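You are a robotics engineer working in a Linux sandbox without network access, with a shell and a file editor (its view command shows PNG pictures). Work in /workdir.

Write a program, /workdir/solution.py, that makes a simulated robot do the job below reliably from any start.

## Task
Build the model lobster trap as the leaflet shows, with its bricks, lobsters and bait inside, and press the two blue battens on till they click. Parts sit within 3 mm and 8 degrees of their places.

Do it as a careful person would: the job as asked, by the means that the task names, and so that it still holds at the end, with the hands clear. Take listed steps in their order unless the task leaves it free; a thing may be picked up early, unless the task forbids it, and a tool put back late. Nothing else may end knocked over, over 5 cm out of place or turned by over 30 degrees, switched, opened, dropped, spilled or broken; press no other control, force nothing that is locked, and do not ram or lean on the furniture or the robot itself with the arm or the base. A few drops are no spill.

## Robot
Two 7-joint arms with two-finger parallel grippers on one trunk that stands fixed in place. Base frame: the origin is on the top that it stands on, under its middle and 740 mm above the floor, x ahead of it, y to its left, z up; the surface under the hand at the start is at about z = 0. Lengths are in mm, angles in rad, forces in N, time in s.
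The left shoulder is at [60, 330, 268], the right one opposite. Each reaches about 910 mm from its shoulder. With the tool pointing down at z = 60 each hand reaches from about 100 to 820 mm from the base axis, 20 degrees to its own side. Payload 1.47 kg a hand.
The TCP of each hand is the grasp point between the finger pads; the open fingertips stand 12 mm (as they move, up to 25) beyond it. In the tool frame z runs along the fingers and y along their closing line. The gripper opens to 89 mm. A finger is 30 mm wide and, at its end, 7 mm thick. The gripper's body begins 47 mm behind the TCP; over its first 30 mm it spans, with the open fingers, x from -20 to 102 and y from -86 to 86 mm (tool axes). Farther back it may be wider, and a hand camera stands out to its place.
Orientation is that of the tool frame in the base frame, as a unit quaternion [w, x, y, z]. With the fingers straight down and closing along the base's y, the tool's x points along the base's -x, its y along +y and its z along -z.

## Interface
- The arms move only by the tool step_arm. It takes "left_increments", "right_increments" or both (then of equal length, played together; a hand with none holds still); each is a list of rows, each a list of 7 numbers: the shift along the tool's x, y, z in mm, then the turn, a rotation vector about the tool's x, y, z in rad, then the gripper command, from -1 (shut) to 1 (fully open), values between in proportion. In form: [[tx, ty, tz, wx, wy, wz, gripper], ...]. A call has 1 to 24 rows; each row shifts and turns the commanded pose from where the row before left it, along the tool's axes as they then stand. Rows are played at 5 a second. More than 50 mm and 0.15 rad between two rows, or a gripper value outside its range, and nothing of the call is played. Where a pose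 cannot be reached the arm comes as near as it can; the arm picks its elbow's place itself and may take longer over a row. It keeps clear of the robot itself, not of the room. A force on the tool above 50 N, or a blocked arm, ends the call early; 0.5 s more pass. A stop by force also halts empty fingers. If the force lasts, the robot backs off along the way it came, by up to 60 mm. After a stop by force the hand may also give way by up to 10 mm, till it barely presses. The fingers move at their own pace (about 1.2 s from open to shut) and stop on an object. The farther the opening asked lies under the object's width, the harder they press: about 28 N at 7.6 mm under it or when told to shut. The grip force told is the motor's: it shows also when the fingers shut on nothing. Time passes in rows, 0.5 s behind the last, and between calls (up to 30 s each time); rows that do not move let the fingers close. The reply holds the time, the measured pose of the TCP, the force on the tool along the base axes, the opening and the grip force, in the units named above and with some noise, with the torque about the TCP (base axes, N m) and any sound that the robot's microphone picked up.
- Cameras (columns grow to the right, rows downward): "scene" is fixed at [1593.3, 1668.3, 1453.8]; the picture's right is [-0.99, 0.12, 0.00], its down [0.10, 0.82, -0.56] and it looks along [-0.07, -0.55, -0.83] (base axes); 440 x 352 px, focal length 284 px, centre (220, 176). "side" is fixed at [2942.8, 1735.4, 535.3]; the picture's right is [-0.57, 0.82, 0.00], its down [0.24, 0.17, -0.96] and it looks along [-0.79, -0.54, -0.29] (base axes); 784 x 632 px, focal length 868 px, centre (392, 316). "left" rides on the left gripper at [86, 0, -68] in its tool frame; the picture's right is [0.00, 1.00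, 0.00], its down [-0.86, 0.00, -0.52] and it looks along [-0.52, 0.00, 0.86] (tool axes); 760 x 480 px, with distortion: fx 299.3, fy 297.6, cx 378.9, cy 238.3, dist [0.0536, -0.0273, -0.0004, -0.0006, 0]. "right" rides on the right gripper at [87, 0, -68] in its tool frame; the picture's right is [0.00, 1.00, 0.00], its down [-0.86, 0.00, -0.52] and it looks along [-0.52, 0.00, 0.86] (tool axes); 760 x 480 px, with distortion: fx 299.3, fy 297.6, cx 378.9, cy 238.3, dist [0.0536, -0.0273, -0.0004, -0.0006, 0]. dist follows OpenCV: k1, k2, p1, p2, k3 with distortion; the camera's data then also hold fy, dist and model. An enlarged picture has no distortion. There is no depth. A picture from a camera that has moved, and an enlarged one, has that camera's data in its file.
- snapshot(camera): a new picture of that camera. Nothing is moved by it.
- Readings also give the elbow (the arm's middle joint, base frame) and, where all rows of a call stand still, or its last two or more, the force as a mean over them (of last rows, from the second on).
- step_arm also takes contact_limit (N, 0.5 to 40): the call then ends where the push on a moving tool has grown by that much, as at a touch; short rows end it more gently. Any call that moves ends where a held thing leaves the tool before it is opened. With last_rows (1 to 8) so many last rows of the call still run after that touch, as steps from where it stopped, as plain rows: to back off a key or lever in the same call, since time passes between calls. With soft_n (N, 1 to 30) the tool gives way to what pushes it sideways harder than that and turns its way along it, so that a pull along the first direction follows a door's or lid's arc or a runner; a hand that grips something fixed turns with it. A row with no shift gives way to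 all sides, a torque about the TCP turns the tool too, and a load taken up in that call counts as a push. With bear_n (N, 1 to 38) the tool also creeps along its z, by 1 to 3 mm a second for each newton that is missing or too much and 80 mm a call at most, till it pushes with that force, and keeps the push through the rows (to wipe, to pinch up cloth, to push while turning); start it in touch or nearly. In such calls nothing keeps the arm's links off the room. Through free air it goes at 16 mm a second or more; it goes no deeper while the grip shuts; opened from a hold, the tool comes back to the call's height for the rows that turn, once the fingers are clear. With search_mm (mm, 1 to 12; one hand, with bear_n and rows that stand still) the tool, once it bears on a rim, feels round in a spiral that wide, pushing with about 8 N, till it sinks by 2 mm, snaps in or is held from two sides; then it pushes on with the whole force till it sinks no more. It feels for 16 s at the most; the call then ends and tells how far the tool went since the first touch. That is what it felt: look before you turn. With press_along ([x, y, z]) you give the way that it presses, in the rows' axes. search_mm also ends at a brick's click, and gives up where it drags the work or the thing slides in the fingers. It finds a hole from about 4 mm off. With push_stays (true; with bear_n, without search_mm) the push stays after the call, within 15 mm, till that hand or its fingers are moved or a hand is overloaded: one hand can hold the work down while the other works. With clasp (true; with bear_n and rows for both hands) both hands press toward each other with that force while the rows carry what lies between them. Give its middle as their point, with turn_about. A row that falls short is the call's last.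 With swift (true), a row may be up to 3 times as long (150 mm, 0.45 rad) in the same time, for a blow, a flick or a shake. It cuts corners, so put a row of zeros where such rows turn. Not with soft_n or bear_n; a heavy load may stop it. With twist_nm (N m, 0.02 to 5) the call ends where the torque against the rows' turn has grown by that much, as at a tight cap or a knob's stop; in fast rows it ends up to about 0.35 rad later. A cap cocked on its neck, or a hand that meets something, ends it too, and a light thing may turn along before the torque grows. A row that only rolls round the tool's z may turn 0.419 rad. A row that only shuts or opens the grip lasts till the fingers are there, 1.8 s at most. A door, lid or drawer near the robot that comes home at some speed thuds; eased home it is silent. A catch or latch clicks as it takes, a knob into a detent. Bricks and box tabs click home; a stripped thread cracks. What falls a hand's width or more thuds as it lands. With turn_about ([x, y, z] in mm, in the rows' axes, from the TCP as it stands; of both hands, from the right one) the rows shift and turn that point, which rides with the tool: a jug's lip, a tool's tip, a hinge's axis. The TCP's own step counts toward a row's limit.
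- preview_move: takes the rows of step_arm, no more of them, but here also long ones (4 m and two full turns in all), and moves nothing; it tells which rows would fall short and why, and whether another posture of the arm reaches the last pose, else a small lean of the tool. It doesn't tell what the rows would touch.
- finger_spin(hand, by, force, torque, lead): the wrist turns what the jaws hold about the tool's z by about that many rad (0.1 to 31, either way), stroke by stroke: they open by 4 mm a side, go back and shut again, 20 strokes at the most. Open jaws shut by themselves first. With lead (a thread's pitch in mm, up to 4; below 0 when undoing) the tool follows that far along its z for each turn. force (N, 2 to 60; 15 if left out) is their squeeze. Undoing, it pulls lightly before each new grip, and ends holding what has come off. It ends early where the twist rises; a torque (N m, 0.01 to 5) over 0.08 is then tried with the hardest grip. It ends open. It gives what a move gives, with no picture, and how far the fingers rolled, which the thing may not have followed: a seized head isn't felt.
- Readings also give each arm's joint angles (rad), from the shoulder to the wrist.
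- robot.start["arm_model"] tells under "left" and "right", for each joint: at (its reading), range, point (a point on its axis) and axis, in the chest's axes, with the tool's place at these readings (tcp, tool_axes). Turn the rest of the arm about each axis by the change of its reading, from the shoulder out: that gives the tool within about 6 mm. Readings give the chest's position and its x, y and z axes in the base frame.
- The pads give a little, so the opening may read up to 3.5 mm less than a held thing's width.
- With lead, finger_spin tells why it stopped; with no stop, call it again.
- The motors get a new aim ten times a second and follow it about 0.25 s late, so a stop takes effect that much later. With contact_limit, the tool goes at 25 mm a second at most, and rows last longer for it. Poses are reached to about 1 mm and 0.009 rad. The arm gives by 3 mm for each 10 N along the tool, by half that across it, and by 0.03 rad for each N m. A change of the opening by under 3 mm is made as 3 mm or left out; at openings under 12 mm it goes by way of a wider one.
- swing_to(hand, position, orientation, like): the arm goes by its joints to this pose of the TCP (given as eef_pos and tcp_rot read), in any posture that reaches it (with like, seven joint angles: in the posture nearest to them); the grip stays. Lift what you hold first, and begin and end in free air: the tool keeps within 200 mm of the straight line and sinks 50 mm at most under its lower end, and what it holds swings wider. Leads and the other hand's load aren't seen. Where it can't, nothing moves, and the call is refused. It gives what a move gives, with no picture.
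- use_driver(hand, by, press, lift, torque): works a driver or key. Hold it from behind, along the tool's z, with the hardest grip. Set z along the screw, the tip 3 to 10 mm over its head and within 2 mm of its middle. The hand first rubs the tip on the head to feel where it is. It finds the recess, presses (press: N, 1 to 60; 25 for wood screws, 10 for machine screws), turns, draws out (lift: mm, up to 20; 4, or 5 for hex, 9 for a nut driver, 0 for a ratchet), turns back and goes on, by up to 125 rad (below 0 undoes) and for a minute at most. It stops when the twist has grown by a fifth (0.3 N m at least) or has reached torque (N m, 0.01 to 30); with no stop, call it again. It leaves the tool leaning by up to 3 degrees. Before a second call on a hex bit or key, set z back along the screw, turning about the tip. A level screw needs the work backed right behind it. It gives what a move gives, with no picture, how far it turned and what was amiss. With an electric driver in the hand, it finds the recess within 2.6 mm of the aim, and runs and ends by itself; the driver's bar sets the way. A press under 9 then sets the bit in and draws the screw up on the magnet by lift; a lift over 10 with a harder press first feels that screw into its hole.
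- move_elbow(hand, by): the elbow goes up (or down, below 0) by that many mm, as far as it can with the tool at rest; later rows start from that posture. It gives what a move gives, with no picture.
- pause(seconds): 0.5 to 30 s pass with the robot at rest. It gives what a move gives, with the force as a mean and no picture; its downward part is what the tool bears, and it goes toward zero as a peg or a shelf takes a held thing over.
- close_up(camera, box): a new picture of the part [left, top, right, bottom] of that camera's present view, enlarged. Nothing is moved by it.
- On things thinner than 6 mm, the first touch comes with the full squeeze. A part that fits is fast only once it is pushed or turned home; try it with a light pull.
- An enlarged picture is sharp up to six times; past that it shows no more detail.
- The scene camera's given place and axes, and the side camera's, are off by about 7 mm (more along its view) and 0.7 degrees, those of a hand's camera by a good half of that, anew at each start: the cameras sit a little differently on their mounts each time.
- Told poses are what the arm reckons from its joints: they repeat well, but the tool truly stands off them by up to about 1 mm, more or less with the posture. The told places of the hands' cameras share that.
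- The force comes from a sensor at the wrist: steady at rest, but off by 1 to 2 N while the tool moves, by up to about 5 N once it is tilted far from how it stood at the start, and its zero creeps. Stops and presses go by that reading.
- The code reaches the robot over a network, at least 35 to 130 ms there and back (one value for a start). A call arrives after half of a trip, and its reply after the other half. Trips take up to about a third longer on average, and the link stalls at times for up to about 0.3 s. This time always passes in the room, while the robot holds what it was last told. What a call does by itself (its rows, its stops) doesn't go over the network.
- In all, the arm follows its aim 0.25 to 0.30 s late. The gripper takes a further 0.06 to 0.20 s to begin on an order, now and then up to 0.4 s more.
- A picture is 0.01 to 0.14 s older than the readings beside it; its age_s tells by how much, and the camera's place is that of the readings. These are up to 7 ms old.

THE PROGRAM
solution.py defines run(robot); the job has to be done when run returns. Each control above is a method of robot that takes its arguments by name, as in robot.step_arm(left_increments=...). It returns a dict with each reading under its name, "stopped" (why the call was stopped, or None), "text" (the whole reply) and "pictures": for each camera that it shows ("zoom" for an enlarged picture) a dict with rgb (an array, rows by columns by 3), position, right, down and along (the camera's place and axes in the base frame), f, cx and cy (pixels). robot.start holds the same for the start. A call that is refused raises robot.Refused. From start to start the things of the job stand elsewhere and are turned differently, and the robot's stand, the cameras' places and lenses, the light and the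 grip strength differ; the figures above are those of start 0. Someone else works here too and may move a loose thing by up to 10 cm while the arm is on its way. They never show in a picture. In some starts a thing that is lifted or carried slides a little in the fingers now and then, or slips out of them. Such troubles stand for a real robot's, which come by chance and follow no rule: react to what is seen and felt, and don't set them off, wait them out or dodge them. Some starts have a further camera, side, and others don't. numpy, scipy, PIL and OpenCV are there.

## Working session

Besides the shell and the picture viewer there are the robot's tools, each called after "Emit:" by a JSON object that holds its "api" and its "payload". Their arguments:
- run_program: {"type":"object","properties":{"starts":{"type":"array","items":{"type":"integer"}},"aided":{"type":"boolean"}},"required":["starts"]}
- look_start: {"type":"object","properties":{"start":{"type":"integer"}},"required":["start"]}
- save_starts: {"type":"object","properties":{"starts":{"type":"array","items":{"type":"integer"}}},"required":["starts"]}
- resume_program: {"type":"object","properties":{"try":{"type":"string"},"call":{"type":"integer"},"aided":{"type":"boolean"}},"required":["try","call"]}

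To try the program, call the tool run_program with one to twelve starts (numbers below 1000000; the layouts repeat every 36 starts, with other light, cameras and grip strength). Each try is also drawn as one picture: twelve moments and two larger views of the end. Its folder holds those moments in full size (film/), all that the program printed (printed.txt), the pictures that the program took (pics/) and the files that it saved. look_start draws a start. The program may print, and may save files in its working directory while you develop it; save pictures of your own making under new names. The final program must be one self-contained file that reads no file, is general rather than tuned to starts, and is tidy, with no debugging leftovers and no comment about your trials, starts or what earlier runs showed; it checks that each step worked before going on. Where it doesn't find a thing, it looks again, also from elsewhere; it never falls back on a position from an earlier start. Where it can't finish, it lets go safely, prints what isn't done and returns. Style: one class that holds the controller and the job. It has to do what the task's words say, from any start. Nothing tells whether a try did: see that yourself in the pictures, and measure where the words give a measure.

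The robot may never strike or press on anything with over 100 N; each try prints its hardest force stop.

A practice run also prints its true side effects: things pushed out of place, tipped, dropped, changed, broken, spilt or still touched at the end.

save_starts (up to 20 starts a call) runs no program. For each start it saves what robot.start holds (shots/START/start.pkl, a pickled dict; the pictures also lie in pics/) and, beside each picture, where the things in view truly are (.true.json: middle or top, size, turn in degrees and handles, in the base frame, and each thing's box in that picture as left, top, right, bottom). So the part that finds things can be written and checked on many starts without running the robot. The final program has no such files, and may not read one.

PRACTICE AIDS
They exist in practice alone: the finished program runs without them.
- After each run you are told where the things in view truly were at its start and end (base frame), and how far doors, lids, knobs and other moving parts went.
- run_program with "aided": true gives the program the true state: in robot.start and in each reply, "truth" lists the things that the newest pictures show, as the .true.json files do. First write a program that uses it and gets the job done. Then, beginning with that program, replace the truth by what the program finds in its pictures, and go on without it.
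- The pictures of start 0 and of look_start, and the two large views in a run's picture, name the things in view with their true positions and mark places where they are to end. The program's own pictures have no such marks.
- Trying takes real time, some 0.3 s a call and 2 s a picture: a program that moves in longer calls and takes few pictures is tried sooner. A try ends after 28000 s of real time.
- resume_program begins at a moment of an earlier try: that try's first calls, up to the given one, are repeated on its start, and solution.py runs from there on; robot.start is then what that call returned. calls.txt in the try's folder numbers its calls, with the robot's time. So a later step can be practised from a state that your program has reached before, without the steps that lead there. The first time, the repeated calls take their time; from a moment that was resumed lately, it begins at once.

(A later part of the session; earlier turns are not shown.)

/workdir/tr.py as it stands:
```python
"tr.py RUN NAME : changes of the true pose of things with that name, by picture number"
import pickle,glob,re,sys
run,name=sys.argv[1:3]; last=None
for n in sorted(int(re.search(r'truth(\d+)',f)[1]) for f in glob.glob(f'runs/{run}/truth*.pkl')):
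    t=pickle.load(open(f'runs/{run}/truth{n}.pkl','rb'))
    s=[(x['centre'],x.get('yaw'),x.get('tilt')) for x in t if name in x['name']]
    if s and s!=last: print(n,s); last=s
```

Emit:
{"api": "run_program", "payload": {"starts": [257,259,264,265,273,274,275,277,280,283,284,291], "aided": true}}

```text
start 257: the program ran to its end; ended at 1460 s after 649 calls; force stops 0; side effects: none; picture: runs/036_start257/film.png
truly, at the start (base frame, mm): trap floor middle [525.0, 27.0, 23.0], turned 87.0 degrees; side panel middle [436.0, -267.0, 52.0], turned 88.0 degrees; side panel middle [386.0, -266.0, 52.0], turned 88.0 degrees; top lath middle [632.0, -273.0, 30.0], turned 88.0 degrees; top lath middle [586.0, -272.0, 30.0], turned 88.0 degrees; top lath middle [540.0, -270.0, 30.0], turned 88.0 degrees; top lath middle [494.0, -269.0, 30.0], turned 88.0 degrees; end frame middle [435.0, 215.0, 61.0], turned 90.0 degrees; end frame middle [435.0, 305.0, 61.0], turned 90.0 degrees; net frame middle [435.0, 260.0, 53.0], turned 90.0 degrees; ballast brick middle [560.0, 220.0, 27.0], turned 90.0 degrees; toy lobster middle [635.0, 240.0, 21.0], turned 90.0 degrees; ballast brick middle [582.0, 309.0, 27.0], turned -96.0 degrees; toy lobster middle [635.0, 350.0, 21.0], turned 90.0 degrees; bait bead middle [552.0, 407.0, 32.0], turned -155.0 degrees; model buoy middle [599.0, 507.0, 15.0], turned -28.0 degrees
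truly, at the end (base frame, mm): trap floor middle [526.0, 27.0, 23.0], turned 86.0 degrees; side panel middle [606.0, 21.0, 55.0], turned 86.0 degrees; side panel middle [446.0, 32.0, 55.0], turned 86.0 degrees; top lath middle [472.0, 30.0, 107.0], turned -94.0 degrees; top lath middle [544.0, 26.0, 107.0], turned 86.0 degrees; top lath middle [508.0, 28.0, 107.0], turned -94.0 degrees; top lath middle [580.0, 23.0, 107.0], turned 86.0 degrees; end frame middle [518.0, -88.0, 64.0], turned -94.0 degrees; end frame middle [534.0, 141.0, 64.0], turned 86.0 degrees; net frame middle [526.0, 27.0, 56.0], turned -94.0 degrees; ballast brick middle [469.0, -27.0, 15.0], turned 86.0 degrees; toy lobster middle [493.0, 86.0, 19.0], turned 85.0 degrees; ballast brick middle [575.0, -35.0, 15.0], turned -94.0 degrees; toy lobster middle [565.0, 81.0, 19.0], turned 86.0 degrees; bait bead middle [521.0, -31.0, 20.0], turned 29.0 degrees; model buoy middle [526.0, 27.0, 138.0], turned 83.0 degrees

start 259: the program ran to its end; ended at 968 s after 469 calls; force stops 0; side effects: none; picture: runs/036_start259/film.png
truly, at the start (base frame, mm): trap floor middle [474.0, 54.0, 23.0], turned 100.0 degrees; side panel middle [432.0, -248.0, 52.0], turned 91.0 degrees; side panel middle [382.0, -249.0, 52.0], turned 91.0 degrees; top lath middle [628.0, -243.0, 30.0], turned 91.0 degrees; top lath middle [582.0, -244.0, 30.0], turned 91.0 degrees; top lath middle [536.0, -246.0, 30.0], turned 91.0 degrees; top lath middle [490.0, -247.0, 30.0], turned 91.0 degrees; end frame middle [423.0, 270.0, 61.0], turned 87.0 degrees; end frame middle [427.0, 359.0, 61.0], turned 87.0 degrees; net frame middle [425.0, 314.0, 53.0], turned 87.0 degrees; ballast brick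 middle [708.0, 259.0, 12.0], turned -93.0 degrees; toy lobster middle [624.0, 284.0, 21.0], turned 87.0 degrees; ballast brick middle [533.0, 313.0, 27.0], turned -68.0 degrees; toy lobster middle [630.0, 394.0, 21.0], turned 87.0 degrees; bait bead middle [561.0, 422.0, 32.0], turned 87.0 degrees; model buoy middle [564.0, 472.0, 53.0], turned 87.0 degrees
truly, at the end (base frame, mm): trap floor middle [474.0, 53.0, 23.0], turned 100.0 degrees; side panel middle [557.0, 67.0, 55.0], turned 100.0 degrees; side panel middle [396.0, 40.0, 55.0], turned 100.0 degrees; top lath middle [628.0, -243.0, 30.0], turned 91.0 degrees; top lath middle [567.0, -93.0, 85.0], turned 90.0 degrees; top lath middle [536.0, -246.0, 30.0], turned 91.0 degrees; top lath middle [490.0, -247.0, 30.0], turned 91.0 degrees; end frame middle [455.0, 167.0, 64.0], turned 99.0 degrees; end frame middle [493.0, -60.0, 64.0], turned -81.0 degrees; net frame middle [475.0, 53.0, 56.0], turned -80.0 degrees; ballast brick middle [431.0, -12.0, 15.0], turned -80.0 degrees; toy lobster middle [429.0, 102.0, 19.0], turned 100.0 degrees; ballast brick middle [536.0, 5.0, 15.0], turned 99.0 degrees; toy lobster middle [501.0, 115.0, 19.0], turned 100.0 degrees; bait bead middle [484.0, -3.0, 20.0], turned 47.0 degrees; model buoy middle [564.0, 472.0, 53.0], turned 87.0 degrees
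Stopped because swing_to was refused: it found no way there; nothing moved. Not fitted: lath, lath, lath, lath, buoy, batten, batten.

start 264: the program ran to its end; ended at 1264 s after 451 calls; force stops 0; side effects: none; picture: runs/036_start264/film.png
truly, at the start (base frame, mm): trap floor middle [491.0, -45.0, 23.0], turned 88.0 degrees; side panel middle [437.0, -347.0, 52.0], turned 88.0 degrees; side panel middle [387.0, -345.0, 52.0], turned 88.0 degrees; top lath middle [633.0, -354.0, 30.0], turned 88.0 degrees; top lath middle [587.0, -352.0, 30.0], turned 88.0 degrees; top lath middle [541.0, -351.0, 30.0], turned 88.0 degrees; top lath middle [495.0, -349.0, 30.0], turned 88.0 degrees; end frame middle [440.0, 162.0, 61.0], turned 91.0 degrees; end frame middle [439.0, 252.0, 61.0], turned 91.0 degrees; net frame middle [440.0, 207.0, 53.0], turned 91.0 degrees; ballast brick middle [565.0, 170.0, 27.0], turned 91.0 degrees; toy lobster middle [640.0, 191.0, 21.0], turned 91.0 degrees; ballast brick middle [564.0, 255.0, 27.0], turned 91.0 degrees; toy lobster middle [638.0, 301.0, 21.0], turned 91.0 degrees; bait bead middle [581.0, 350.0, 32.0], turned 64.0 degrees; model buoy middle [639.0, 478.0, 15.0], turned -105.0 degrees
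truly, at the end (base frame, mm): trap floor middle [491.0, -45.0, 23.0], turned 88.0 degrees; side panel middle [437.0, -347.0, 52.0], turned 88.0 degrees; side panel middle [387.0, -345.0, 52.0], turned 88.0 degrees; top lath middle [633.0, -354.0, 30.0], turned 88.0 degrees; top lath middle [587.0, -352.0, 30.0], turned 88.0 degrees; top lath middle [541.0, -351.0, 30.0], turned 88.0 degrees; top lath middle [495.0, -349.0, 30.0], turned 88.0 degrees; end frame middle [440.0, 162.0, 61.0], turned 91.0 degrees; end frame middle [439.0, 252.0, 61.0], turned 91.0 degrees; net frame middle [440.0, 207.0, 53.0], turned 91.0 degrees; ballast brick middle [565.0, 170.0, 27.0], turned 91.0 degrees; toy lobster middle [456.0, 12.0, 19.0], turned 89.0 degrees; ballast brick middle [560.0, 60.0, 30.0], turned 91.0 degrees; toy lobster middle [536.0, 10.0, 23.0], turned 84.0 degrees; bait bead middle [490.0, -102.0, 20.0], turned -87.0 degrees; model buoy middle [639.0, 478.0, 15.0], turned -105.0 degrees
Stopped because the brick isn't where it was. Not fitted: brick, brick, side panel, side panel, end frame, end frame, net frame, lath, lath, lath, lath, buoy, batten, batten.

start 265: the program ran to its end; ended at 1253 s after 593 calls; force stops 0; side effects: none; picture: runs/036_start265/film.png
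truly, at the start (base frame, mm): trap floor middle [486.0, 71.0, 23.0], turned 83.0 degrees; side panel middle [436.0, -226.0, 52.0], turned 91.0 degrees; side panel middle [386.0, -227.0, 52.0], turned 91.0 degrees; top lath middle [632.0, -224.0, 30.0], turned 91.0 degrees; top lath middle [586.0, -224.0, 30.0], turned 91.0 degrees; top lath middle [540.0, -225.0, 30.0], turned 91.0 degrees; top lath middle [494.0, -226.0, 30.0], turned 91.0 degrees; end frame middle [435.0, 265.0, 61.0], turned 90.0 degrees; end frame middle [435.0, 355.0, 61.0], turned 90.0 degrees; net frame middle [435.0, 310.0, 53.0], turned 90.0 degrees; ballast brick middle [560.0, 270.0, 27.0], turned 90.0 degrees; toy lobster middle [635.0, 290.0, 21.0], turned 90.0 degrees; ballast brick middle [560.0, 355.0, 27.0], turned 90.0 degrees; toy lobster middle [635.0, 400.0, 21.0], turned 90.0 degrees; bait bead middle [543.0, 419.0, 32.0], turned -107.0 degrees; model buoy middle [619.0, 472.0, 33.0], turned 20.0 degrees
truly, at the end (base frame, mm): trap floor middle [486.0, 70.0, 23.0], turned 83.0 degrees; side panel middle [566.0, 61.0, 55.0], turned -97.0 degrees; side panel middle [407.0, 79.0, 55.0], turned 83.0 degrees; top lath middle [433.0, 77.0, 107.0], turned 83.0 degrees; top lath middle [505.0, 68.0, 107.0], turned 83.0 degrees; top lath middle [541.0, 64.0, 107.0], turned -97.0 degrees; top lath middle [468.0, 73.0, 107.0], turned 83.0 degrees; end frame middle [473.0, -44.0, 64.0], turned -97.0 degrees; end frame middle [500.0, 184.0, 64.0], turned 83.0 degrees; net frame middle [486.0, 70.0, 56.0], turned 83.0 degrees; ballast brick middle [426.0, 19.0, 15.0], turned 83.0 degrees; toy lobster middle [456.0, 130.0, 19.0], turned 83.0 degrees; ballast brick middle [532.0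, 7.0, 15.0], turned 83.0 degrees; toy lobster middle [529.0, 121.0, 19.0], turned 83.0 degrees; bait bead middle [479.0, 13.0, 20.0], turned 68.0 degrees; model buoy middle [487.0, 70.0, 138.0], turned 38.0 degrees
Stopped because the fingers can't get at the batten or its seat. Not fitted: batten.

start 273: the program ran to its end; ended at 705 s after 279 calls; force stops 0; side effects: none; picture: runs/036_start273/film.png
truly, at the start (base frame, mm): trap floor middle [550.0, -111.0, 23.0], turned -168.0 degrees; side panel middle [439.0, -421.0, 52.0], turned 91.0 degrees; side panel middle [389.0, -422.0, 52.0], turned 91.0 degrees; top lath middle [635.0, -418.0, 30.0], turned 91.0 degrees; top lath middle [589.0, -418.0, 30.0], turned 91.0 degrees; top lath middle [543.0, -419.0, 30.0], turned 91.0 degrees; top lath middle [497.0, -420.0, 30.0], turned 91.0 degrees; end frame middle [435.0, 65.0, 61.0], turned 90.0 degrees; end frame middle [435.0, 155.0, 61.0], turned 90.0 degrees; net frame middle [435.0, 110.0, 53.0], turned 90.0 degrees; ballast brick middle [560.0, 70.0, 27.0], turned 90.0 degrees; toy lobster middle [635.0, 90.0, 21.0], turned 90.0 degrees; ballast brick middle [559.0, 175.0, 27.0], turned -99.0 degrees; toy lobster middle [635.0, 200.0, 21.0], turned 90.0 degrees; bait bead middle [576.0, 236.0, 32.0], turned 114.0 degrees; model buoy middle [623.0, 279.0, 33.0], turned -135.0 degrees
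truly, at the end (base frame, mm): trap floor middle [550.0, -111.0, 23.0], turned -168.0 degrees; side panel middle [439.0, -421.0, 52.0], turned 91.0 degrees; side panel middle [389.0, -422.0, 52.0], turned 91.0 degrees; top lath middle [635.0, -418.0, 30.0], turned 91.0 degrees; top lath middle [589.0, -418.0, 30.0], turned 91.0 degrees; top lath middle [543.0, -419.0, 30.0], turned 91.0 degrees; top lath middle [497.0, -420.0, 30.0], turned 91.0 degrees; end frame middle [435.0, 65.0, 61.0], turned 90.0 degrees; end frame middle [435.0, 155.0, 61.0], turned 90.0 degrees; net frame middle [435.0, 110.0, 53.0], turned 90.0 degrees; ballast brick middle [560.0, 70.0, 27.0], turned 90.0 degrees; toy lobster middle [635.0, 90.0, 21.0], turned 90.0 degrees; ballast brick middle [559.0, 175.0, 27.0], turned -98.0 degrees; toy lobster middle [538.0, -14.0, 12.0], turned 8.0 degrees; bait bead middle [607.0, -99.0, 20.0], turned -146.0 degrees; model buoy middle [623.0, 279.0, 33.0], turned -135.0 degrees
Stopped because the fingers didn't get hold of the lobster. Not fitted: lobster, lobster, brick, brick, side panel, side panel, end frame, end frame, net frame, lath, lath, lath, lath, buoy, batten, batten.

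start 274: the program ran to its end; ended at 1179 s after 556 calls; force stops 0; side effects: none; picture: runs/036_start274/film.png
truly, at the start (base frame, mm): trap floor middle [519.0, 51.0, 23.0], turned 90.0 degrees; side panel middle [431.0, -256.0, 52.0], turned 93.0 degrees; side panel middle [381.0, -259.0, 52.0], turned 93.0 degrees; top lath middle [627.0, -246.0, 30.0], turned 93.0 degrees; top lath middle [581.0, -248.0, 30.0], turned 93.0 degrees; top lath middle [535.0, -251.0, 30.0], turned 93.0 degrees; top lath middle [489.0, -253.0, 30.0], turned 93.0 degrees; end frame middle [425.0, 266.0, 61.0], turned 94.0 degrees; end frame middle [418.0, 356.0, 61.0], turned 94.0 degrees; net frame middle [422.0, 311.0, 53.0], turned 94.0 degrees; ballast brick middle [692.0, 298.0, 14.0], turned 102.0 degrees; toy lobster middle [623.0, 306.0, 21.0], turned 94.0 degrees; ballast brick middle [543.0, 365.0, 27.0], turned 94.0 degrees; toy lobster middle [614.0, 416.0, 21.0], turned 94.0 degrees; bait bead middle [543.0, 435.0, 32.0], turned 94.0 degrees; model buoy middle [539.0, 485.0, 53.0], turned 94.0 degrees
truly, at the end (base frame, mm): trap floor middle [519.0, 51.0, 23.0], turned 90.0 degrees; side panel middle [599.0, 50.0, 55.0], turned -90.0 degrees; side panel middle [440.0, 51.0, 55.0], turned -90.0 degrees; top lath middle [502.0, 51.0, 107.0], turned 90.0 degrees; top lath middle [466.0, 51.0, 107.0], turned 90.0 degrees; top lath middle [574.0, 51.0, 107.0], turned 90.0 degrees; top lath middle [538.0, 51.0, 107.0], turned 90.0 degrees; end frame middle [520.0, 165.0, 64.0], turned 90.0 degrees; end frame middle [519.0, -64.0, 64.0], turned -90.0 degrees; net frame middle [519.0, 51.0, 56.0], turned 90.0 degrees; ballast brick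 middle [466.0, -7.0, 15.0], turned 90.0 degrees; toy lobster middle [556.0, 107.0, 19.0], turned 90.0 degrees; ballast brick middle [572.0, -7.0, 15.0], turned -90.0 degrees; toy lobster middle [483.0, 107.0, 19.0], turned 91.0 degrees; bait bead middle [518.0, -7.0, 20.0], turned -65.0 degrees; model buoy middle [519.0, 50.0, 138.0], turned -169.0 degrees

start 275: the program ran to its end; ended at 1021 s after 446 calls; force stops 1, the hardest at 50 N; side effects: lt lobster0 on the floor; picture: runs/036_start275/film.png
truly, at the start (base frame, mm): trap floor middle [461.0, 7.0, 23.0], turned -129.0 degrees; side panel middle [614.0, -276.0, 52.0], turned 142.0 degrees; side panel middle [583.0, -315.0, 52.0], turned 142.0 degrees; top lath middle [733.0, -120.0, 30.0], turned 142.0 degrees; top lath middle [705.0, -157.0, 30.0], turned 142.0 degrees; top lath middle [677.0, -193.0, 30.0], turned 142.0 degrees; top lath middle [649.0, -230.0, 30.0], turned 142.0 degrees; end frame middle [262.0, 71.0, 61.0], turned 135.0 degrees; end frame middle [198.0, 134.0, 61.0], turned 135.0 degrees; net frame middle [230.0, 102.0, 53.0], turned 135.0 degrees; ballast brick middle [359.0, 127.0, 27.0], turned 125.0 degrees; toy lobster middle [385.0, 230.0, 21.0], turned 135.0 degrees; ballast brick middle [286.0, 223.0, 27.0], turned 135.0 degrees; toy lobster middle [307.0, 308.0, 21.0], turned 135.0 degrees; bait bead middle [240.0, 276.0, 32.0], turned 135.0 degrees; model buoy middle [205.0, 311.0, 53.0], turned 135.0 degrees
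truly, at the end (base frame, mm): trap floor middle [463.0, 7.0, 23.0], turned -129.0 degrees; side panel middle [614.0, -276.0, 52.0], turned 142.0 degrees; side panel middle [583.0, -315.0, 52.0], turned 142.0 degrees; top lath middle [733.0, -120.0, 30.0], turned 142.0 degrees; top lath middle [705.0, -157.0, 30.0], turned 142.0 degrees; top lath middle [677.0, -193.0, 30.0], turned 142.0 degrees; top lath middle [649.0, -230.0, 30.0], turned 142.0 degrees; end frame middle [262.0, 71.0, 61.0], turned 135.0 degrees; end frame middle [198.0, 134.0, 61.0], turned 135.0 degrees; net frame middle [230.0, 102.0, 53.0], turned 135.0 degrees; ballast brick middle [359.0, 127.0, 27.0], turned 125.0 degrees; toy lobster middle [391.0, 480.0, -728.0], turned 121.0 degrees; ballast brick middle [286.0, 223.0, 27.0], turned 135.0 degrees; toy lobster middle [307.0, 308.0, 21.0], turned 135.0 degrees; bait bead middle [499.0, 51.0, 20.0], turned 90.0 degrees; model buoy middle [205.0, 311.0, 53.0], turned 135.0 degrees
Stopped because a lobster isn't to be found. Not fitted: lobster, lobster, brick, brick, side panel, side panel, end frame, end frame, net frame, lath, lath, lath, lath, buoy, batten, batten.

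start 277: the program ran to its end; ended at 1405 s after 680 calls; force stops 0; side effects: none; picture: runs/036_start277/film.png
truly, at the start (base frame, mm): trap floor middle [524.0, 16.0, 23.0], turned 85.0 degrees; side panel middle [430.0, -275.0, 52.0], turned 88.0 degrees; side panel middle [380.0, -274.0, 52.0], turned 88.0 degrees; top lath middle [626.0, -281.0, 30.0], turned 88.0 degrees; top lath middle [580.0, -280.0, 30.0], turned 88.0 degrees; top lath middle [534.0, -278.0, 30.0], turned 88.0 degrees; top lath middle [488.0, -277.0, 30.0], turned 88.0 degrees; end frame middle [435.0, 215.0, 61.0], turned 90.0 degrees; end frame middle [435.0, 305.0, 61.0], turned 90.0 degrees; net frame middle [435.0, 260.0, 53.0], turned 90.0 degrees; ballast brick middle [712.0, 311.0, 12.0], turned -77.0 degrees; toy lobster middle [635.0, 240.0, 21.0], turned 90.0 degrees; ballast brick middle [547.0, 290.0, 27.0], turned 75.0 degrees; toy lobster middle [635.0, 350.0, 21.0], turned 90.0 degrees; bait bead middle [583.0, 228.0, 32.0], turned 92.0 degrees; model buoy middle [558.0, 508.0, 15.0], turned 3.0 degrees
truly, at the end (base frame, mm): trap floor middle [524.0, 17.0, 23.0], turned 85.0 degrees; side panel middle [603.0, 11.0, 55.0], turned 85.0 degrees; side panel middle [444.0, 24.0, 55.0], turned 85.0 degrees; top lath middle [471.0, 21.0, 107.0], turned -95.0 degrees; top lath middle [542.0, 15.0, 107.0], turned -95.0 degrees; top lath middle [506.0, 18.0, 107.0], turned -95.0 degrees; top lath middle [577.0, 12.0, 107.0], turned -95.0 degrees; end frame middle [514.0, -97.0, 64.0], turned -95.0 degrees; end frame middle [534.0, 132.0, 64.0], turned 85.0 degrees; net frame middle [524.0, 17.0, 56.0], turned 85.0 degrees; ballast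 brick middle [466.0, -35.0, 15.0], turned -95.0 degrees; toy lobster middle [565.0, 70.0, 19.0], turned 84.0 degrees; ballast brick middle [571.0, -45.0, 15.0], turned 85.0 degrees; toy lobster middle [493.0, 76.0, 19.0], turned 85.0 degrees; bait bead middle [519.0, -40.0, 20.0], turned -95.0 degrees; model buoy middle [524.0, 17.0, 138.0], turned 100.0 degrees

start 280: the program ran to its end; ended at 1231 s after 565 calls; force stops 0; side effects: none; picture: runs/036_start280/film.png
truly, at the start (base frame, mm): trap floor middle [485.0, -28.0, 23.0], turned 93.0 degrees; side panel middle [435.0, -354.0, 52.0], turned 98.0 degrees; side panel middle [386.0, -360.0, 52.0], turned 98.0 degrees; top lath middle [630.0, -328.0, 30.0], turned 98.0 degrees; top lath middle [584.0, -334.0, 30.0], turned 98.0 degrees; top lath middle [539.0, -340.0, 30.0], turned 98.0 degrees; top lath middle [493.0, -346.0, 30.0], turned 98.0 degrees; end frame middle [423.0, 170.0, 61.0], turned 88.0 degrees; end frame middle [425.0, 260.0, 61.0], turned 88.0 degrees; net frame middle [424.0, 215.0, 53.0], turned 88.0 degrees; ballast brick middle [708.0, 350.0, 12.0], turned -96.0 degrees; toy lobster middle [623.0, 189.0, 21.0], turned 88.0 degrees; ballast brick middle [560.0, 240.0, 27.0], turned -134.0 degrees; toy lobster middle [627.0, 299.0, 21.0], turned 88.0 degrees; bait bead middle [539.0, 314.0, 32.0], turned -88.0 degrees; model buoy middle [559.0, 376.0, 53.0], turned 88.0 degrees
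truly, at the end (base frame, mm): trap floor middle [485.0, -29.0, 23.0], turned 93.0 degrees; side panel middle [564.0, -25.0, 55.0], turned 93.0 degrees; side panel middle [405.0, -33.0, 55.0], turned 93.0 degrees; top lath middle [431.0, -32.0, 107.0], turned -87.0 degrees; top lath middle [539.0, -27.0, 107.0], turned -87.0 degrees; top lath middle [467.0, -30.0, 107.0], turned 93.0 degrees; top lath middle [502.0, -29.0, 107.0], turned 93.0 degrees; end frame middle [490.0, -144.0, 64.0], turned -87.0 degrees; end frame middle [479.0, 85.0, 64.0], turned 93.0 degrees; net frame middle [485.0, -30.0, 56.0], turned -87.0 degrees; ballast brick middle [435.0, -89.0, 15.0], turned -88.0 degrees; toy lobster middle [446.0, 25.0, 19.0], turned 93.0 degrees; ballast brick middle [540.0, -85.0, 15.0], turned -87.0 degrees; toy lobster middle [517.0, 29.0, 19.0], turned 93.0 degrees; bait bead middle [487.0, -87.0, 20.0], turned -66.0 degrees; model buoy middle [442.0, 112.0, 15.0], turned -91.0 degrees
Stopped because the fingers can't get at the buoy or its seat. Not fitted: buoy, batten, batten.

start 283: the program ran to its end; ended at 1274 s after 595 calls; force stops 0; side effects: none; picture: runs/036_start283/film.png
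truly, at the start (base frame, mm): trap floor middle [503.0, 72.0, 23.0], turned 175.0 degrees; side panel middle [434.0, -206.0, 52.0], turned 82.0 degrees; side panel middle [384.0, -199.0, 52.0], turned 82.0 degrees; top lath middle [628.0, -235.0, 30.0], turned 82.0 degrees; top lath middle [582.0, -228.0, 30.0], turned 82.0 degrees; top lath middle [537.0, -222.0, 30.0], turned 82.0 degrees; top lath middle [491.0, -215.0, 30.0], turned 82.0 degrees; end frame middle [435.0, 265.0, 61.0], turned 90.0 degrees; end frame middle [435.0, 355.0, 61.0], turned 90.0 degrees; net frame middle [435.0, 310.0, 53.0], turned 90.0 degrees; ballast brick middle [719.0, 425.0, 12.0], turned 95.0 degrees; toy lobster middle [635.0, 290.0, 21.0], turned 90.0 degrees; ballast brick middle [560.0, 355.0, 27.0], turned 90.0 degrees; toy lobster middle [635.0, 400.0, 21.0], turned 90.0 degrees; bait bead middle [565.0, 425.0, 32.0], turned 90.0 degrees; model buoy middle [565.0, 475.0, 53.0], turned 90.0 degrees
truly, at the end (base frame, mm): trap floor middle [505.0, 72.0, 23.0], turned 176.0 degrees; side panel middle [499.0, -8.0, 55.0], turned 176.0 degrees; side panel middle [511.0, 151.0, 55.0], turned 176.0 degrees; top lath middle [501.0, 18.0, 107.0], turned 176.0 degrees; top lath middle [509.0, 126.0, 107.0], turned 176.0 degrees; top lath middle [507.0, 90.0, 107.0], turned 176.0 degrees; top lath middle [504.0, 53.0, 107.0], turned 176.0 degrees; end frame middle [390.0, 81.0, 64.0], turned -4.0 degrees; end frame middle [620.0, 63.0, 64.0], turned -5.0 degrees; net frame middle [505.0, 72.0, 56.0], turned 176.0 degrees; ballast brick middle [559.0, 14.0, 15.0], turned 176.0 degrees; toy lobster middle [451.0, 112.0, 19.0], turned 175.0 degrees; ballast brick middle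 [566.0, 120.0, 15.0], turned 175.0 degrees; toy lobster middle [446.0, 40.0, 19.0], turned 175.0 degrees; bait bead middle [561.0, 67.0, 20.0], turned 134.0 degrees; model buoy middle [504.0, 72.0, 138.0], turned -2.0 degrees

start 284: the program ran to its end; ended at 1912 s after 881 calls; force stops 0; side effects: none; picture: runs/036_start284/film.png
truly, at the start (base frame, mm): trap floor middle [539.0, 61.0, 23.0], turned 84.0 degrees; side panel middle [429.0, -255.0, 52.0], turned 90.0 degrees; side panel middle [379.0, -255.0, 52.0], turned 90.0 degrees; top lath middle [625.0, -255.0, 30.0], turned 90.0 degrees; top lath middle [579.0, -255.0, 30.0], turned 90.0 degrees; top lath middle [533.0, -255.0, 30.0], turned 90.0 degrees; top lath middle [487.0, -255.0, 30.0], turned 90.0 degrees; end frame middle [420.0, 267.0, 61.0], turned 90.0 degrees; end frame middle [420.0, 357.0, 61.0], turned 90.0 degrees; net frame middle [420.0, 312.0, 53.0], turned 90.0 degrees; ballast brick middle [686.0, 246.0, 20.0], turned 169.0 degrees; toy lobster middle [620.0, 292.0, 21.0], turned 90.0 degrees; ballast brick middle [564.0, 320.0, 27.0], turned -98.0 degrees; toy lobster middle [620.0, 402.0, 21.0], turned 90.0 degrees; bait bead middle [540.0, 427.0, 32.0], turned -73.0 degrees; model buoy middle [550.0, 477.0, 53.0], turned 90.0 degrees
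truly, at the end (base frame, mm): trap floor middle [541.0, 61.0, 23.0], turned 83.0 degrees; side panel middle [621.0, 51.0, 55.0], turned -97.0 degrees; side panel middle [462.0, 70.0, 55.0], turned -97.0 degrees; top lath middle [524.0, 63.0, 107.0], turned 83.0 degrees; top lath middle [487.0, 67.0, 107.0], turned 83.0 degrees; top lath middle [560.0, 59.0, 107.0], turned 83.0 degrees; top lath middle [595.0, 54.0, 107.0], turned 83.0 degrees; end frame middle [555.0, 175.0, 64.0], turned 83.0 degrees; end frame middle [528.0, -54.0, 64.0], turned 83.0 degrees; net frame middle [541.0, 61.0, 56.0], turned 83.0 degrees; ballast brick middle [482.0, 10.0, 15.0], turned -97.0 degrees; toy lobster middle [512.0, 121.0, 19.0], turned 85.0 degrees; ballast brick middle [587.0, -3.0, 15.0], turned -97.0 degrees; toy lobster middle [583.0, 112.0, 19.0], turned 81.0 degrees; bait bead middle [535.0, 3.0, 20.0], turned -53.0 degrees; model buoy middle [541.0, 61.0, 138.0], turned 144.0 degrees

start 291: the program ran to its end; ended at 1333 s after 621 calls; force stops 0; side effects: none; picture: runs/036_start291/film.png
truly, at the start (base frame, mm): trap floor middle [441.0, -24.0, 23.0], turned 143.0 degrees; side panel middle [620.0, -270.0, 52.0], turned 132.0 degrees; side panel middle [583.0, -304.0, 52.0], turned 132.0 degrees; top lath middle [765.0, -139.0, 30.0], turned 132.0 degrees; top lath middle [731.0, -170.0, 30.0], turned 132.0 degrees; top lath middle [697.0, -201.0, 30.0], turned 132.0 degrees; top lath middle [663.0, -232.0, 30.0], turned 132.0 degrees; end frame middle [262.0, 71.0, 61.0], turned 135.0 degrees; end frame middle [198.0, 134.0, 61.0], turned 135.0 degrees; net frame middle [230.0, 102.0, 53.0], turned 135.0 degrees;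 ballast brick middle [413.0, 315.0, 12.0], turned -46.0 degrees; toy lobster middle [385.0, 230.0, 21.0], turned 135.0 degrees; ballast brick middle [286.0, 223.0, 27.0], turned 135.0 degrees; toy lobster middle [307.0, 308.0, 21.0], turned 135.0 degrees; bait bead middle [240.0, 276.0, 32.0], turned 135.0 degrees; model buoy middle [205.0, 311.0, 53.0], turned 135.0 degrees
truly, at the end (base frame, mm): trap floor middle [441.0, -24.0, 23.0], turned 143.0 degrees; side panel middle [393.0, -88.0, 55.0], turned -37.0 degrees; side panel middle [490.0, 40.0, 55.0], turned 143.0 degrees; top lath middle [408.0, -68.0, 107.0], turned 143.0 degrees; top lath middle [430.0, -39.0, 107.0], turned 143.0 degrees; top lath middle [453.0, -10.0, 107.0], turned 143.0 degrees; top lath middle [474.0, 19.0, 107.0], turned -37.0 degrees; end frame middle [533.0, -94.0, 64.0], turned -37.0 degrees; end frame middle [350.0, 46.0, 64.0], turned 143.0 degrees; net frame middle [441.0, -24.0, 56.0], turned 143.0 degrees; ballast brick middle [455.0, -102.0, 15.0], turned 143.0 degrees; toy lobster middle [418.0, 38.0, 19.0], turned 143.0 degrees; ballast brick middle [520.0, -16.0, 15.0], turned 142.0 degrees; toy lobster middle [375.0, -18.0, 19.0], turned 142.0 degrees; bait bead middle [487.0, -58.0, 20.0], turned -14.0 degrees; model buoy middle [442.0, -24.0, 138.0], turned -127.0 degrees
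```

```bash
cd /workdir && ./keep.sh; cat sm.sh st.sh lg.sh; cat src/z_dev.py | sed -n 1,128p | cut -c1-220 | grep -n -i "drop" ; for s in 259 264 265 273 275 280; do echo == $s; grep -E "FORCED|SETBACK|HINDR" runs/036_start$s/log.txt | cut -c1-150 | uniq -c -f1 | tail -14; done
```

```text
4.5G	keep
#!/bin/bash
# sm.sh RUNPREFIX : setbacks and oddities per start
for d in runs/$1_start*; do echo "== $d $(tail -1 $d/log.txt | cut -c1-60) done $(grep -c DONE $d/log.txt) retries $(grep -c 'lower.*True' $d/log.txt)"; grep "SETBACK\|Error\|hand_over\|set_down\|leant\|stopped in.*force on the tool was\|blocked\|HINDR\|shove\|LIMIT\|WAYOUT\|TO DROP" $d/log.txt | sed 's/  */ /g; s/^\([0-9]*\) [0-9]* [0-9]* [0-9]*/\1/; s/SETBACK the //; s/ out of the fingers//; s/set_down.*/down/' | cut -c1-${2:-150} | head -${3:-12} | tr '\n' ';'; echo; done
#!/bin/bash
# st.sh RUN from to [width]: story without motions and fits
. /workdir/lg.sh; lg $1 $2 $3 ${4:-130} | grep -v "> step\|^[0-9]* #\|> swin\| swing \|release\|audit\|lay_down\|make_room\|shoving\|handover\|detour\|confirm"
lg () { awk -v a=$2 -v b=$3 '$1>=a && $1<=b' runs/$1/log.txt | sed 's/  */ /g; s/^\([0-9]*\) [0-9]* [0-9]* [0-9]*/\1/; s/ q3 .* L[-0-9]*//' | grep -v "> move\|inspect\|recover\|search\|fetch\|STATE\| watch \| park " | cut -c1-${4:-170}; }
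49:    dropping = None
83:        if DROP and DROP[0].isdigit(): DROP[:] = np.random.default_rng(int(abs(self.floor.pose[0, 3]) * 1000)).choice(PARTS[1:], int(DROP[0]), replace=False).tolist(); _log('TO DROP', DROP)
84:        if self.load.thing.sort.name in DROP:
85:            DROP.remove(self.load.thing.sort.name); self.dropping = np.random.default_rng(int(abs(self.floor.pose[0, 3]) * 100) + len(DROP)).uniform(0.2, 0.8)
90:        if self.dropping and self.carries(hand):
91:            k = int(self.dropping * len(path)) + 1; self.dropping = None; _log('FORCED DROP')
== 259
      1 124 283 71 581   FORCED DROP
      1 127 289 71 588   SETBACK the brick slipped out of the fingers
      1 362 758 118 1191   FORCED DROP
      1 365 763 118 1196   SETBACK the lath slipped out of the fingers
      1 377 794 127 1230     SETBACK swing_to was refused: it found no way there; nothing moved
      1 388 814 129 1247     SETBACK swing_to was refused: it found no way there; nothing moved
      1 399 835 131 1270     SETBACK swing_to was refused: it found no way there; nothing moved
      1 410 856 133 1288     SETBACK swing_to was refused: it found no way there; nothing moved
      1 421 876 135 1305     SETBACK swing_to was refused: it found no way there; nothing moved
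      1 432 897 137 1323     SETBACK swing_to was refused: it found no way there; nothing moved
      1 443 917 139 1341     SETBACK swing_to was refused: it found no way there; nothing moved
      1 454 938 142 1362     SETBACK swing_to was refused: it found no way there; nothing moved
      1 465 959 144 1382     SETBACK swing_to was refused: it found no way there; nothing moved
== 264
      1 122 291 68 570   FORCED DROP
      1 125 296 68 576   SETBACK the brick slipped out of the fingers
      1 176 446 113 767    SETBACK the brick isn't where it was
      1 200 511 133 845    SETBACK the brick isn't where it was
      1 301 786 218 1184     SETBACK the brick isn't where it was
      1 325 870 246 1296     SETBACK the brick isn't where it was
      1 351 950 267 1385    SETBACK the brick isn't where it was
      1 373 1012 287 1475    SETBACK the brick isn't where it was
      1 396 1089 313 1575     SETBACK the brick isn't where it was
      1 420 1168 341 1670     SETBACK the brick isn't where it was
      1 445 1248 368 1758     SETBACK the brick isn't where it was
== 265
      1 557 1143 209 1774    HINDRANCES batten None
      1 557 1143 209 1774    SETBACK the fingers can't get at the batten or its seat
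      1 565 1166 211 1792    HINDRANCES batten []
      1 565 1166 220 1803    HINDRANCES batten None
      1 565 1166 220 1803    SETBACK the fingers can't get at the batten or its seat
      1 573 1189 222 1821    HINDRANCES batten []
      1 573 1189 231 1829    HINDRANCES batten None
      1 573 1189 231 1829    SETBACK the fingers can't get at the batten or its seat
      1 581 1213 234 1848    HINDRANCES batten []
      1 581 1213 241 1857    HINDRANCES batten None
      1 581 1213 241 1857    SETBACK the fingers can't get at the batten or its seat
      1 589 1236 243 1875    HINDRANCES batten []
      1 589 1236 250 1881    HINDRANCES batten None
      1 589 1236 250 1881    SETBACK the fingers can't get at the batten or its seat
== 273
      1 81 237 63 490   FORCED DROP
      1 84 244 63 499   SETBACK the lobster slipped out of the fingers
      1 100 280 66 537    SETBACK the fingers didn't get hold of the lobster
      1 123 334 70 587    SETBACK the lobster isn't where it was
      1 137 369 72 618    SETBACK the lobster isn't where it was
      1 155 409 74 656    SETBACK the fingers didn't get hold of the lobster
      1 175 455 77 700    SETBACK the fingers didn't get hold of the lobster
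      1 201 519 81 758    SETBACK the fingers didn't get hold of the lobster
      1 224 574 84 810    SETBACK the fingers didn't get hold of the lobster
      1 248 633 88 865    SETBACK the fingers didn't get hold of the lobster
      1 274 691 91 917    SETBACK the fingers didn't get hold of the lobster
== 275
      1 56 171 61 430      SETBACK swing_to was refused: it found no way there; nothing moved
      1 89 237 64 512   FORCED DROP
      1 92 243 64 520   SETBACK the lobster slipped out of the fingers
      1 137 351 70 686   SETBACK the lobster doesn't go into its seat
      1 169 398 74 762   SETBACK the lobster doesn't go into its seat
      1 201 445 77 836   SETBACK the lobster doesn't go into its seat
      1 232 517 80 915    SETBACK the fingers didn't get hold of the lobster
      1 249 554 82 950    SETBACK the fingers didn't get hold of the lobster
      1 266 591 85 989    SETBACK the fingers didn't get hold of the lobster
      1 298 654 88 1079    SETBACK the lobster slipped out of the fingers
      1 441 1006 196 1575   SETBACK a lobster isn't to be found
== 280
      1 529 1120 195 1664    HINDRANCES buoy None
      1 529 1120 195 1664    SETBACK the fingers can't get at the buoy or its seat
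      1 537 1142 197 1684    HINDRANCES buoy []
      1 537 1142 205 1693    HINDRANCES buoy None
      1 537 1142 205 1693    SETBACK the fingers can't get at the buoy or its seat
      1 545 1165 208 1715    HINDRANCES buoy []
      1 545 1165 216 1729    HINDRANCES buoy None
      1 545 1165 216 1729    SETBACK the fingers can't get at the buoy or its seat
      1 553 1190 219 1751    HINDRANCES buoy []
      1 553 1190 226 1759    HINDRANCES buoy None
      1 553 1190 226 1759    SETBACK the fingers can't get at the buoy or its seat
      1 561 1213 229 1781    HINDRANCES buoy []
      1 561 1213 236 1789    HINDRANCES buoy None
      1 561 1213 236 1789    SETBACK the fingers can't get at the buoy or its seat
```

```bash
cd /workdir && sed -n 169,342p src/f_job.py; . ./lg.sh; lg 036_start259 370 389 200 | grep -v "^[0-9]* #"; grep -n "swing" runs/036_start259/calls.txt | tail -3 | cut -c1-400
```

```text
    def send(self, hand, rows, **options):
        """Plays twists as rows and tells whether all of them ran."""
        rows = [[*map(float, row), 2 * self.opening[hand] / OPEN - 1] for row in rows]
        for first in range(0, len(rows), 24):
            if self.call("step_arm", **{hand + "_increments": rows[first:first + 24]}, **options)["stopped"]:
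                self.aim[hand] = self.tool(hand)
                return False
        return True

    def play(self, hand, path, **options):
        """Moves through a list of poses, one a row, and tells whether the last one was reached."""
        start, self.aim[hand] = self.aim[hand], path[-1]
        return self.send(hand, [twist_between(a, b) for a, b in zip([start] + path, path)], **options)

    def feel_to(self, hand, target, step=5.0, force=8):
        """Moves slowly from where the tool truly is to a pose, and tells whether nothing was touched on the way."""
        self.aim[hand] = self.tool(hand)
        return self.play(hand, glide(self.aim[hand], target, step), contact_limit=force)

    def set_fingers(self, hand, opening):
        self.opening[hand] = opening
        self.send(hand, np.zeros((1, 6)))

    def outline(self, hand):
        """Points on the hand and on what it carries, in the tool's axes."""
        points = [thinned(part, 250) for part in hand_points(self.gap(hand), self.gap(hand))]
        if self.carries(hand):
            form = self.load.thing.sort.shape
            points.append(apply(self.load.pose, np.vstack([form.corners, thinned(form.edges[:, :3], 150)])))
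        return np.vstack(points)

    def lifted(self, hand, tool, level=CRUISE):
        """A tool pose, raised till all of the hand and its load is above a level."""
        return shifted(tool, Z * max(0, level - apply(tool, self.outline(hand))[:, 2].min()))

    def balls(self, hand, joints):
        """Balls that cover an arm with its hand and load, for rows of joint angles."""
        own = HAND_BALLS
        if self.carries(hand):
            corners = corners_of(Record(sort=self.load.thing.sort, pose=self.load.pose))
            own = np.vstack([own, np.c_[corners, np.full(len(corners), 20)]])
        arm = self.arm[hand]
        return np.concatenate([link_balls(arm, joints), moved_balls(arm_state(arm, joints)[0], own)], 1)

    def tall(self):
        """Balls along the upper edges of the leaflet, which stands as high as the shoulders."""
        edges = [apply(sheet.pose, sheet.sort.shape.edges[::5, :3]) for sheet in self.loose("leaflet")]
        points = np.vstack(edges + [Z * 1e4])
        return np.pad(points[points[:, 2] > 170], ((0, 0), (0, 1)))

    def surroundings(self):
        """Height maps that keep the hands, and the arms' links, off everything that stands round them."""
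        bodies = self.bodies()
        return relief(bodies + [(TRUNK, pose())], (400, 0), 900, 10, 18), relief(bodies, (400, 0), 900, 15, 62)

    def margins(self, hand, tools, joints, grounds, others):
        """For poses of an arm: how far it stays above the things, off the other arm's balls and off the leaflet."""
        points, balls = self.outline(hand), self.balls(hand, joints)
        links = balls[:, 6:19, :3] - Z * balls[:, 6:19, 3:]
        above = headroom(grounds[0], np.array([apply(tool, points) for tool in tools]))
        above = np.minimum(above, headroom(grounds[1], links) + 15)
        return above, ball_gap(balls, others), link_gap(self.arm[hand], joints, self.tall())

    def route(self, hand, target, low, spacing, berth):
        """A path to a pose above the things that the arm can follow freely, or None. It keeps a spacing from the
        other arm, and ends so that the arm can go on down to a low pose a berth away from the leaflet."""
        arm, start, grounds = self.arm[hand], self.aim[hand], self.surroundings()
        others = self.balls(other(hand), self.joints(other(hand))[None])[0]
        _, (spaced,), (offset,) = self.margins(hand, [start], self.joints(hand)[None], grounds, others)
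        least = min(0.1, leeway(arm, self.joints(hand)) - 0.01)
        for level, winding in product((CRUISE, 210, 310), (0, 1, -1)):
            up, over = self.lifted(hand, start, level), self.lifted(hand, target, level)
            rise, across = glide(start, up, 25) + [up], glide(up, over, 42, winding) + [over]
            path = rise + across + glide(over, target, 25) + [target]
            joints = None if cuts_in(arm, path) else follow(arm, self.joints(hand), path + glide(target, low, 50))
            if joints is None or link_gap(arm, joints[len(path) - 1:], self.tall()).min() < berth:
                continue
            joints = joints[:len(path)]
            if leeway(arm, joints).min() < least or abs(joints[-1, 2]) > MOST_SWIVEL:
                continue
            clear, apart, off = self.margins(hand, path, joints, grounds, others)
            if clear[len(rise):].min() > 12 and apart.min() > min(spacing, spaced - 2) \
                    and off.min() > min(0.6 * berth, offset - 1, berth) and sag(arm, joints[-1]) < MOST_SAG:
                return path
        return None

    def swing(self, hand, target, swivel=0.0):
        """Goes to a pose by the joints, into a new posture. The arm is drawn in while it passes the leaflet."""
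        arm, joints, stops = self.arm[hand], self.joints(hand), [(target, swivel)]
        way = np.linspace(joints, postures(arm, target[None], swivel)[0][0], 12)[1:-1]
        if link_gap(arm, way, self.tall()).min() < 18:
            stops[:0] = (drawn_in(arm, self.aim[hand], 430), joints[2]), (drawn_in(arm, target, 430), swivel)
        for tool, roll in stops:
            x, y, z, w = Rotation.from_matrix(tool[:3, :3]).as_quat().tolist()
            reply = self.call("swing_to", hand=hand, position=tool[:3, 3].tolist(), orientation=[w, x, y, z],
                              like=postures(arm, tool[None], roll)[0][0].tolist())
            self.aim[hand] = self.tool(hand) if reply["stopped"] else tool
            if reply["stopped"]:
                raise Setback(reply["stopped"])

    def rise(self, hand, level=CRUISE):
        """Lifts the hand straight up, slowly at first, to a level and clear of what stands round it."""
        level = max(level, relief(self.bodies(), self.aim[hand][:3, 3], 45, 5, 5).heights.max() + 15)
        top = self.lifted(hand, self.aim[hand], level)
        heights = np.cumsum(np.minimum(3 * 1.3 ** np.arange(30), 25))
        path = [shifted(self.aim[hand], Z * z) for z in heights[heights < top[2, 3] - self.aim[hand][2, 3]]]
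        if not self.play(hand, path + [top, top]):
            raise Setback("the hand was stopped while it rose")
        self.aim[hand] = self.tool(hand)

    def retreat(self, hand):
        """Draws an empty hand away from what lies between its fingers."""
        if abs(self.aim[hand][2, 1]) > 0.1:
            self.feel_to(hand, backed(self.aim[hand], 100))
        self.rise(hand)

    def raise_elbow(self, hand):
        """Brings the elbow back on top, unless that takes the arm close to the leaflet."""
        arm, joints = self.arm[hand], self.joints(hand)
        way = np.linspace(joints, postures(arm, self.aim[hand][None])[0][0], 4)
        gaps, low = link_gap(arm, way, self.tall()), sag(arm, joints)
        worthwhile = (2 if gaps[0] < 45 else 6) < low < MOST_SAG and abs(joints[2]) < MOST_SWIVEL
        if worthwhile and gaps[1:].min() > min(gaps[0], 20):
            self.call("move_elbow", hand=hand, by=float(low + 10))

    def travel(self, hand, target, make_way=True, low=None):
        """Goes to a pose above the things. If need be the other arm makes way, and this one takes a new posture."""
        low = target if low is None else low
        joints, _, gaps = clear_postures(self.arm[hand], np.array([target, low]), self.tall())
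        spacing, berth, swivel = 20, np.clip(0.8 * gaps.min() - 3, -2, 20), max(joints[:, 2], key=abs)
        path = self.route(hand, target, low, spacing, berth)
        if path is None and make_way and not self.carries(other(hand)):
            crowded = np.linalg.norm((target[:3, 3] - self.arm[other(hand)].points[0])[:2]) < 290
            self.park(other(hand), False, crowded)
            spacing = 0 if crowded else spacing
            path = self.route(hand, target, low, spacing, berth)
        if path is None:
            self.rise(hand, SWING_LEVEL)
            self.swing(hand, drawn_in(self.arm[hand], self.lifted(hand, target, SWING_LEVEL), 570), swivel)
            path = self.route(hand, target, low, spacing, np.clip(berth - 6, -2, 4))
        if path is None or not self.play(hand, path) or np.linalg.norm((self.tool(hand) - target)[:3, 3]) > 15:
            self.aim[hand] = self.tool(hand)
            raise NoWay("there is no free way for the arm")
        self.raise_elbow(hand)

    def hover(self, hand, low, standoff=0):
        """Goes to a pose clear above the things, from which the hand can come down to a low one."""
        tool = self.lifted(hand, backed(low, standoff))
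        lack = 15 - headroom(self.surroundings()[0], apply(tool, self.outline(hand)))
        self.travel(hand, shifted(tool, Z * max(lack, 0)), low=low)

    @contextmanager
    def trying(self, tool):
        """Shuns a tool pose from now on if what is done there fails."""
        try:
            yield
        except Setback:
            self.shunned.append(tool)
            raise

    def park(self, hand, make_way=True, far=False):
        """Takes a hand out of the way; far, the whole arm leans aside and leaves room round its shoulder."""
        place = np.multiply((-20, 790, 490) if far else (380, 520, 380), (1, HANDS[hand], 1))
        options = np.array([pose(place, DOWN, yaw) for yaw in np.arange(12) * np.pi / 6])
        joints, room = postures(self.arm[hand], options)
        target = options[np.argmin(np.abs(joints[:, 6] - self.joints(hand)[6]) + 100 * (room < 0.3))]
        if far:
            self.rise(hand, SWING_LEVEL)
            self.swing(hand, target)
        else:
            self.travel(hand, target, make_way)

    # ------------------------------------------------------------ looking

370 > step r 21 [627. -30.2 258. ] e [ 0.5 -0.5 -0.6] F [-0.1 0.1 0.2] g 88.3 
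372 > step r 18 [482.9 -29.7 257. ] e [0.6 0.9 0.4] F [-0.1 -0.2 0.2] g 88.3 
373 locate #175 lath [122, 123, 124] 0.28/0.99[ 733. -140. 30.]
373 fallen #176 lath [122, 123, 124] 0.83/1.00[567. -94. 85.]
373 plan right 2.25 18 28 [566.63 -93.62 85.43] z [-0.6 0.37 -0.71] to [527.34 61.93 106. ] z [ 0. 0. -1.] True
373 pick True
374 > step l 17 [379.7 519.8 379.3] e [0.2 0.3 0.7] F [0.3 0.4 0. ] g 88.7 
376 > step r 10 [482.3 -29.9 344.4] e [1. 0.4 0.1] F [ 0. -0.3 0.2] g 27.6 
376 swing right [ 583.58 -104.79 364.09] 0.0
377 SETBACK swing_to was refused: it found no way there; nothing moved
378 > step l 2 [379.7 519.6 379.4] e [0. 0. 0.] F [0.3 0.4 0. ] g 88.7 
379 > step r 2 [482.3 -29.9 344.4] e [-0. 0. 0.1] F [-0.1 -0.2 0.3] g 27.6 
379 review [566.63 -93.62 85.43]
380 > step r 8 [494.5 -32.8 257.5] e [ 0.3 0.2 -0.2] F [ 0.3 -0.2 0.4] g 88.7 
382 > step r 21 [655.4 -61.9 257.7] e [ 0.3 0.6 -0.4] F [ 0. -0.1 0.4] g 88.7 
384 > step r 18 [ 583.3 -186.8 257.9] e [ 0.7 -0.2 -0.5] F [ 0.1 -0.1 0.1] g 88.7 
385 plan right 2.29 18 28 [566.84 -93.58 85.48] z [-0.6 0.37 -0.71] to [527.51 61.9 106. ] z [ 0. 0. -1.] True
385 pick True
386 > step l 6 [379.7 519.6 379.4] e [0.4 0.3 0.6] F [0.4 0.5 0. ] g 88.7 
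387 > step r 10 [ 582.8 -187. 344.6] e [ 0.7 0.3 -0.1] F [ 0.2 -0.1 0.2] g 27.9 
387 swing right [ 583.58 -104.78 364.64] 0.0
388 SETBACK swing_to was refused: it found no way there; nothing moved
389 > step l 2 [379.8 519.7 380.3] e [0. 0. 0.] F [0.3 0.5 0. ] g 88.7 
3:3 6.3 s swing_to
4:4 12.7 s swing_to
```

```bash
cd /workdir && ./st.sh 036_start264 122 203 150 | head -60; python tr.py 036_start264 "ballast brick" | tail -8
```

```text
122 insert
122 FORCED DROP
125 SETBACK the brick slipped out of the fingers
127 review [551.5 55.5 169.6]
133 locate brick [44, 45, 46] 
133 fallen brick [44, 45, 46] 
133 review [560. 150. 0.]
139 locate #70 brick [47, 48, 49] 0.13/0.00[530. -85. 12.] 0.12/0.00[551. -86. 30.]
139 fallen brick [47, 48, 49] 
139 review [ 560. -150. 0.]
145 locate #72 brick [50, 51, 52] 0.18/0.00[ 542. -333. 30.] 0.12/0.00[ 445. -100. 12.] 0.09/0.00[ 567. -250. 27.]
145 fallen brick [50, 51, 52] 
145 review [270. 150. 0.]
153 locate #77 brick [53, 54, 55] 0.22/0.08[477. 25. 27.] 0.19/0.00[455. 243. 27.] 0.15/0.00[462. 266. 30.]
153 fallen brick [53, 54, 55] 
153 review [ 270. -150. 0.]
163 locate #80 brick [56, 57, 58] 0.19/0.29[432. 3. 42.] 0.22/0.00[ 493. -252. 30.] 0.11/0.00[426. -98. 9.]
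163 fallen brick [56, 57, 58] 
163 review [560. 460. 0.]
170 locate #85 brick [59, 60, 61] 0.10/0.00[370. 577. 12.]
170 fallen #86 brick [59, 60, 61] 0.57/1.00[581. 203. 62.]
170 plan left 1.58 24 34 [581.47 202.8 61.97] z [-0.02 0.36 -0.93] to [ 541.59 -103.92 14. ] z [ 0. -0. -1.] True
170 pick True
176 SETBACK the brick isn't where it was
178 review [581.47 202.8 61.97]
184 locate #95 brick [63, 64, 65] 0.34/0.10[561. 7. 23.] 0.19/0.00[496. -20. 12.] 0.09/0.00[419. 155. 30.]
184 fallen brick [63, 64, 65] 
184 review [560. 150. 0.]
190 locate #102 brick [66, 67, 68] 0.19/0.00[560. -92. 12.] 0.16/0.00[540. -86. 33.]
190 fallen brick [66, 67, 68] 
190 review [560. 460. 0.]
197 locate #107 brick [69, 70, 71] 0.14/0.00[372. 578. 12.] 0.08/0.00[458. 262. 30.]
197 fallen #108 brick [69, 70, 71] 0.76/1.00[579. 206. 57.]
197 plan left 1.23 24 34 [579.47 206.25 56.72] z [-0.02 0.08 -1. ] to [ 542.34 -103.44 14. ] z [ 0. -0. -1.] True
197 pick True
200 SETBACK the brick isn't where it was
202 review [579.47 206.25 56.72]
0 [([565.0, 170.0, 27.0], 91.0, 0), ([564.0, 255.0, 27.0], 91.0, 0)]
44 [([565.0, 170.0, 27.0], 91.0, 0), ([560.0, 60.0, 30.0], 91.0, 0)]
```

```bash
cd /workdir && python rp.py 036_start264 v 44 45 46 59; python tr.py 036_start264 "toy lobster" | tail -3
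```

```text
38 [([456.0, 12.0, 37.0], 88.0, 1), ([529.0, 10.0, 19.0], 89.0, 0)]
40 [([456.0, 12.0, 19.0], 89.0, 0), ([529.0, 10.0, 19.0], 89.0, 0)]
44 [([456.0, 12.0, 19.0], 89.0, 0), ([536.0, 10.0, 23.0], 84.0, 51)]
```

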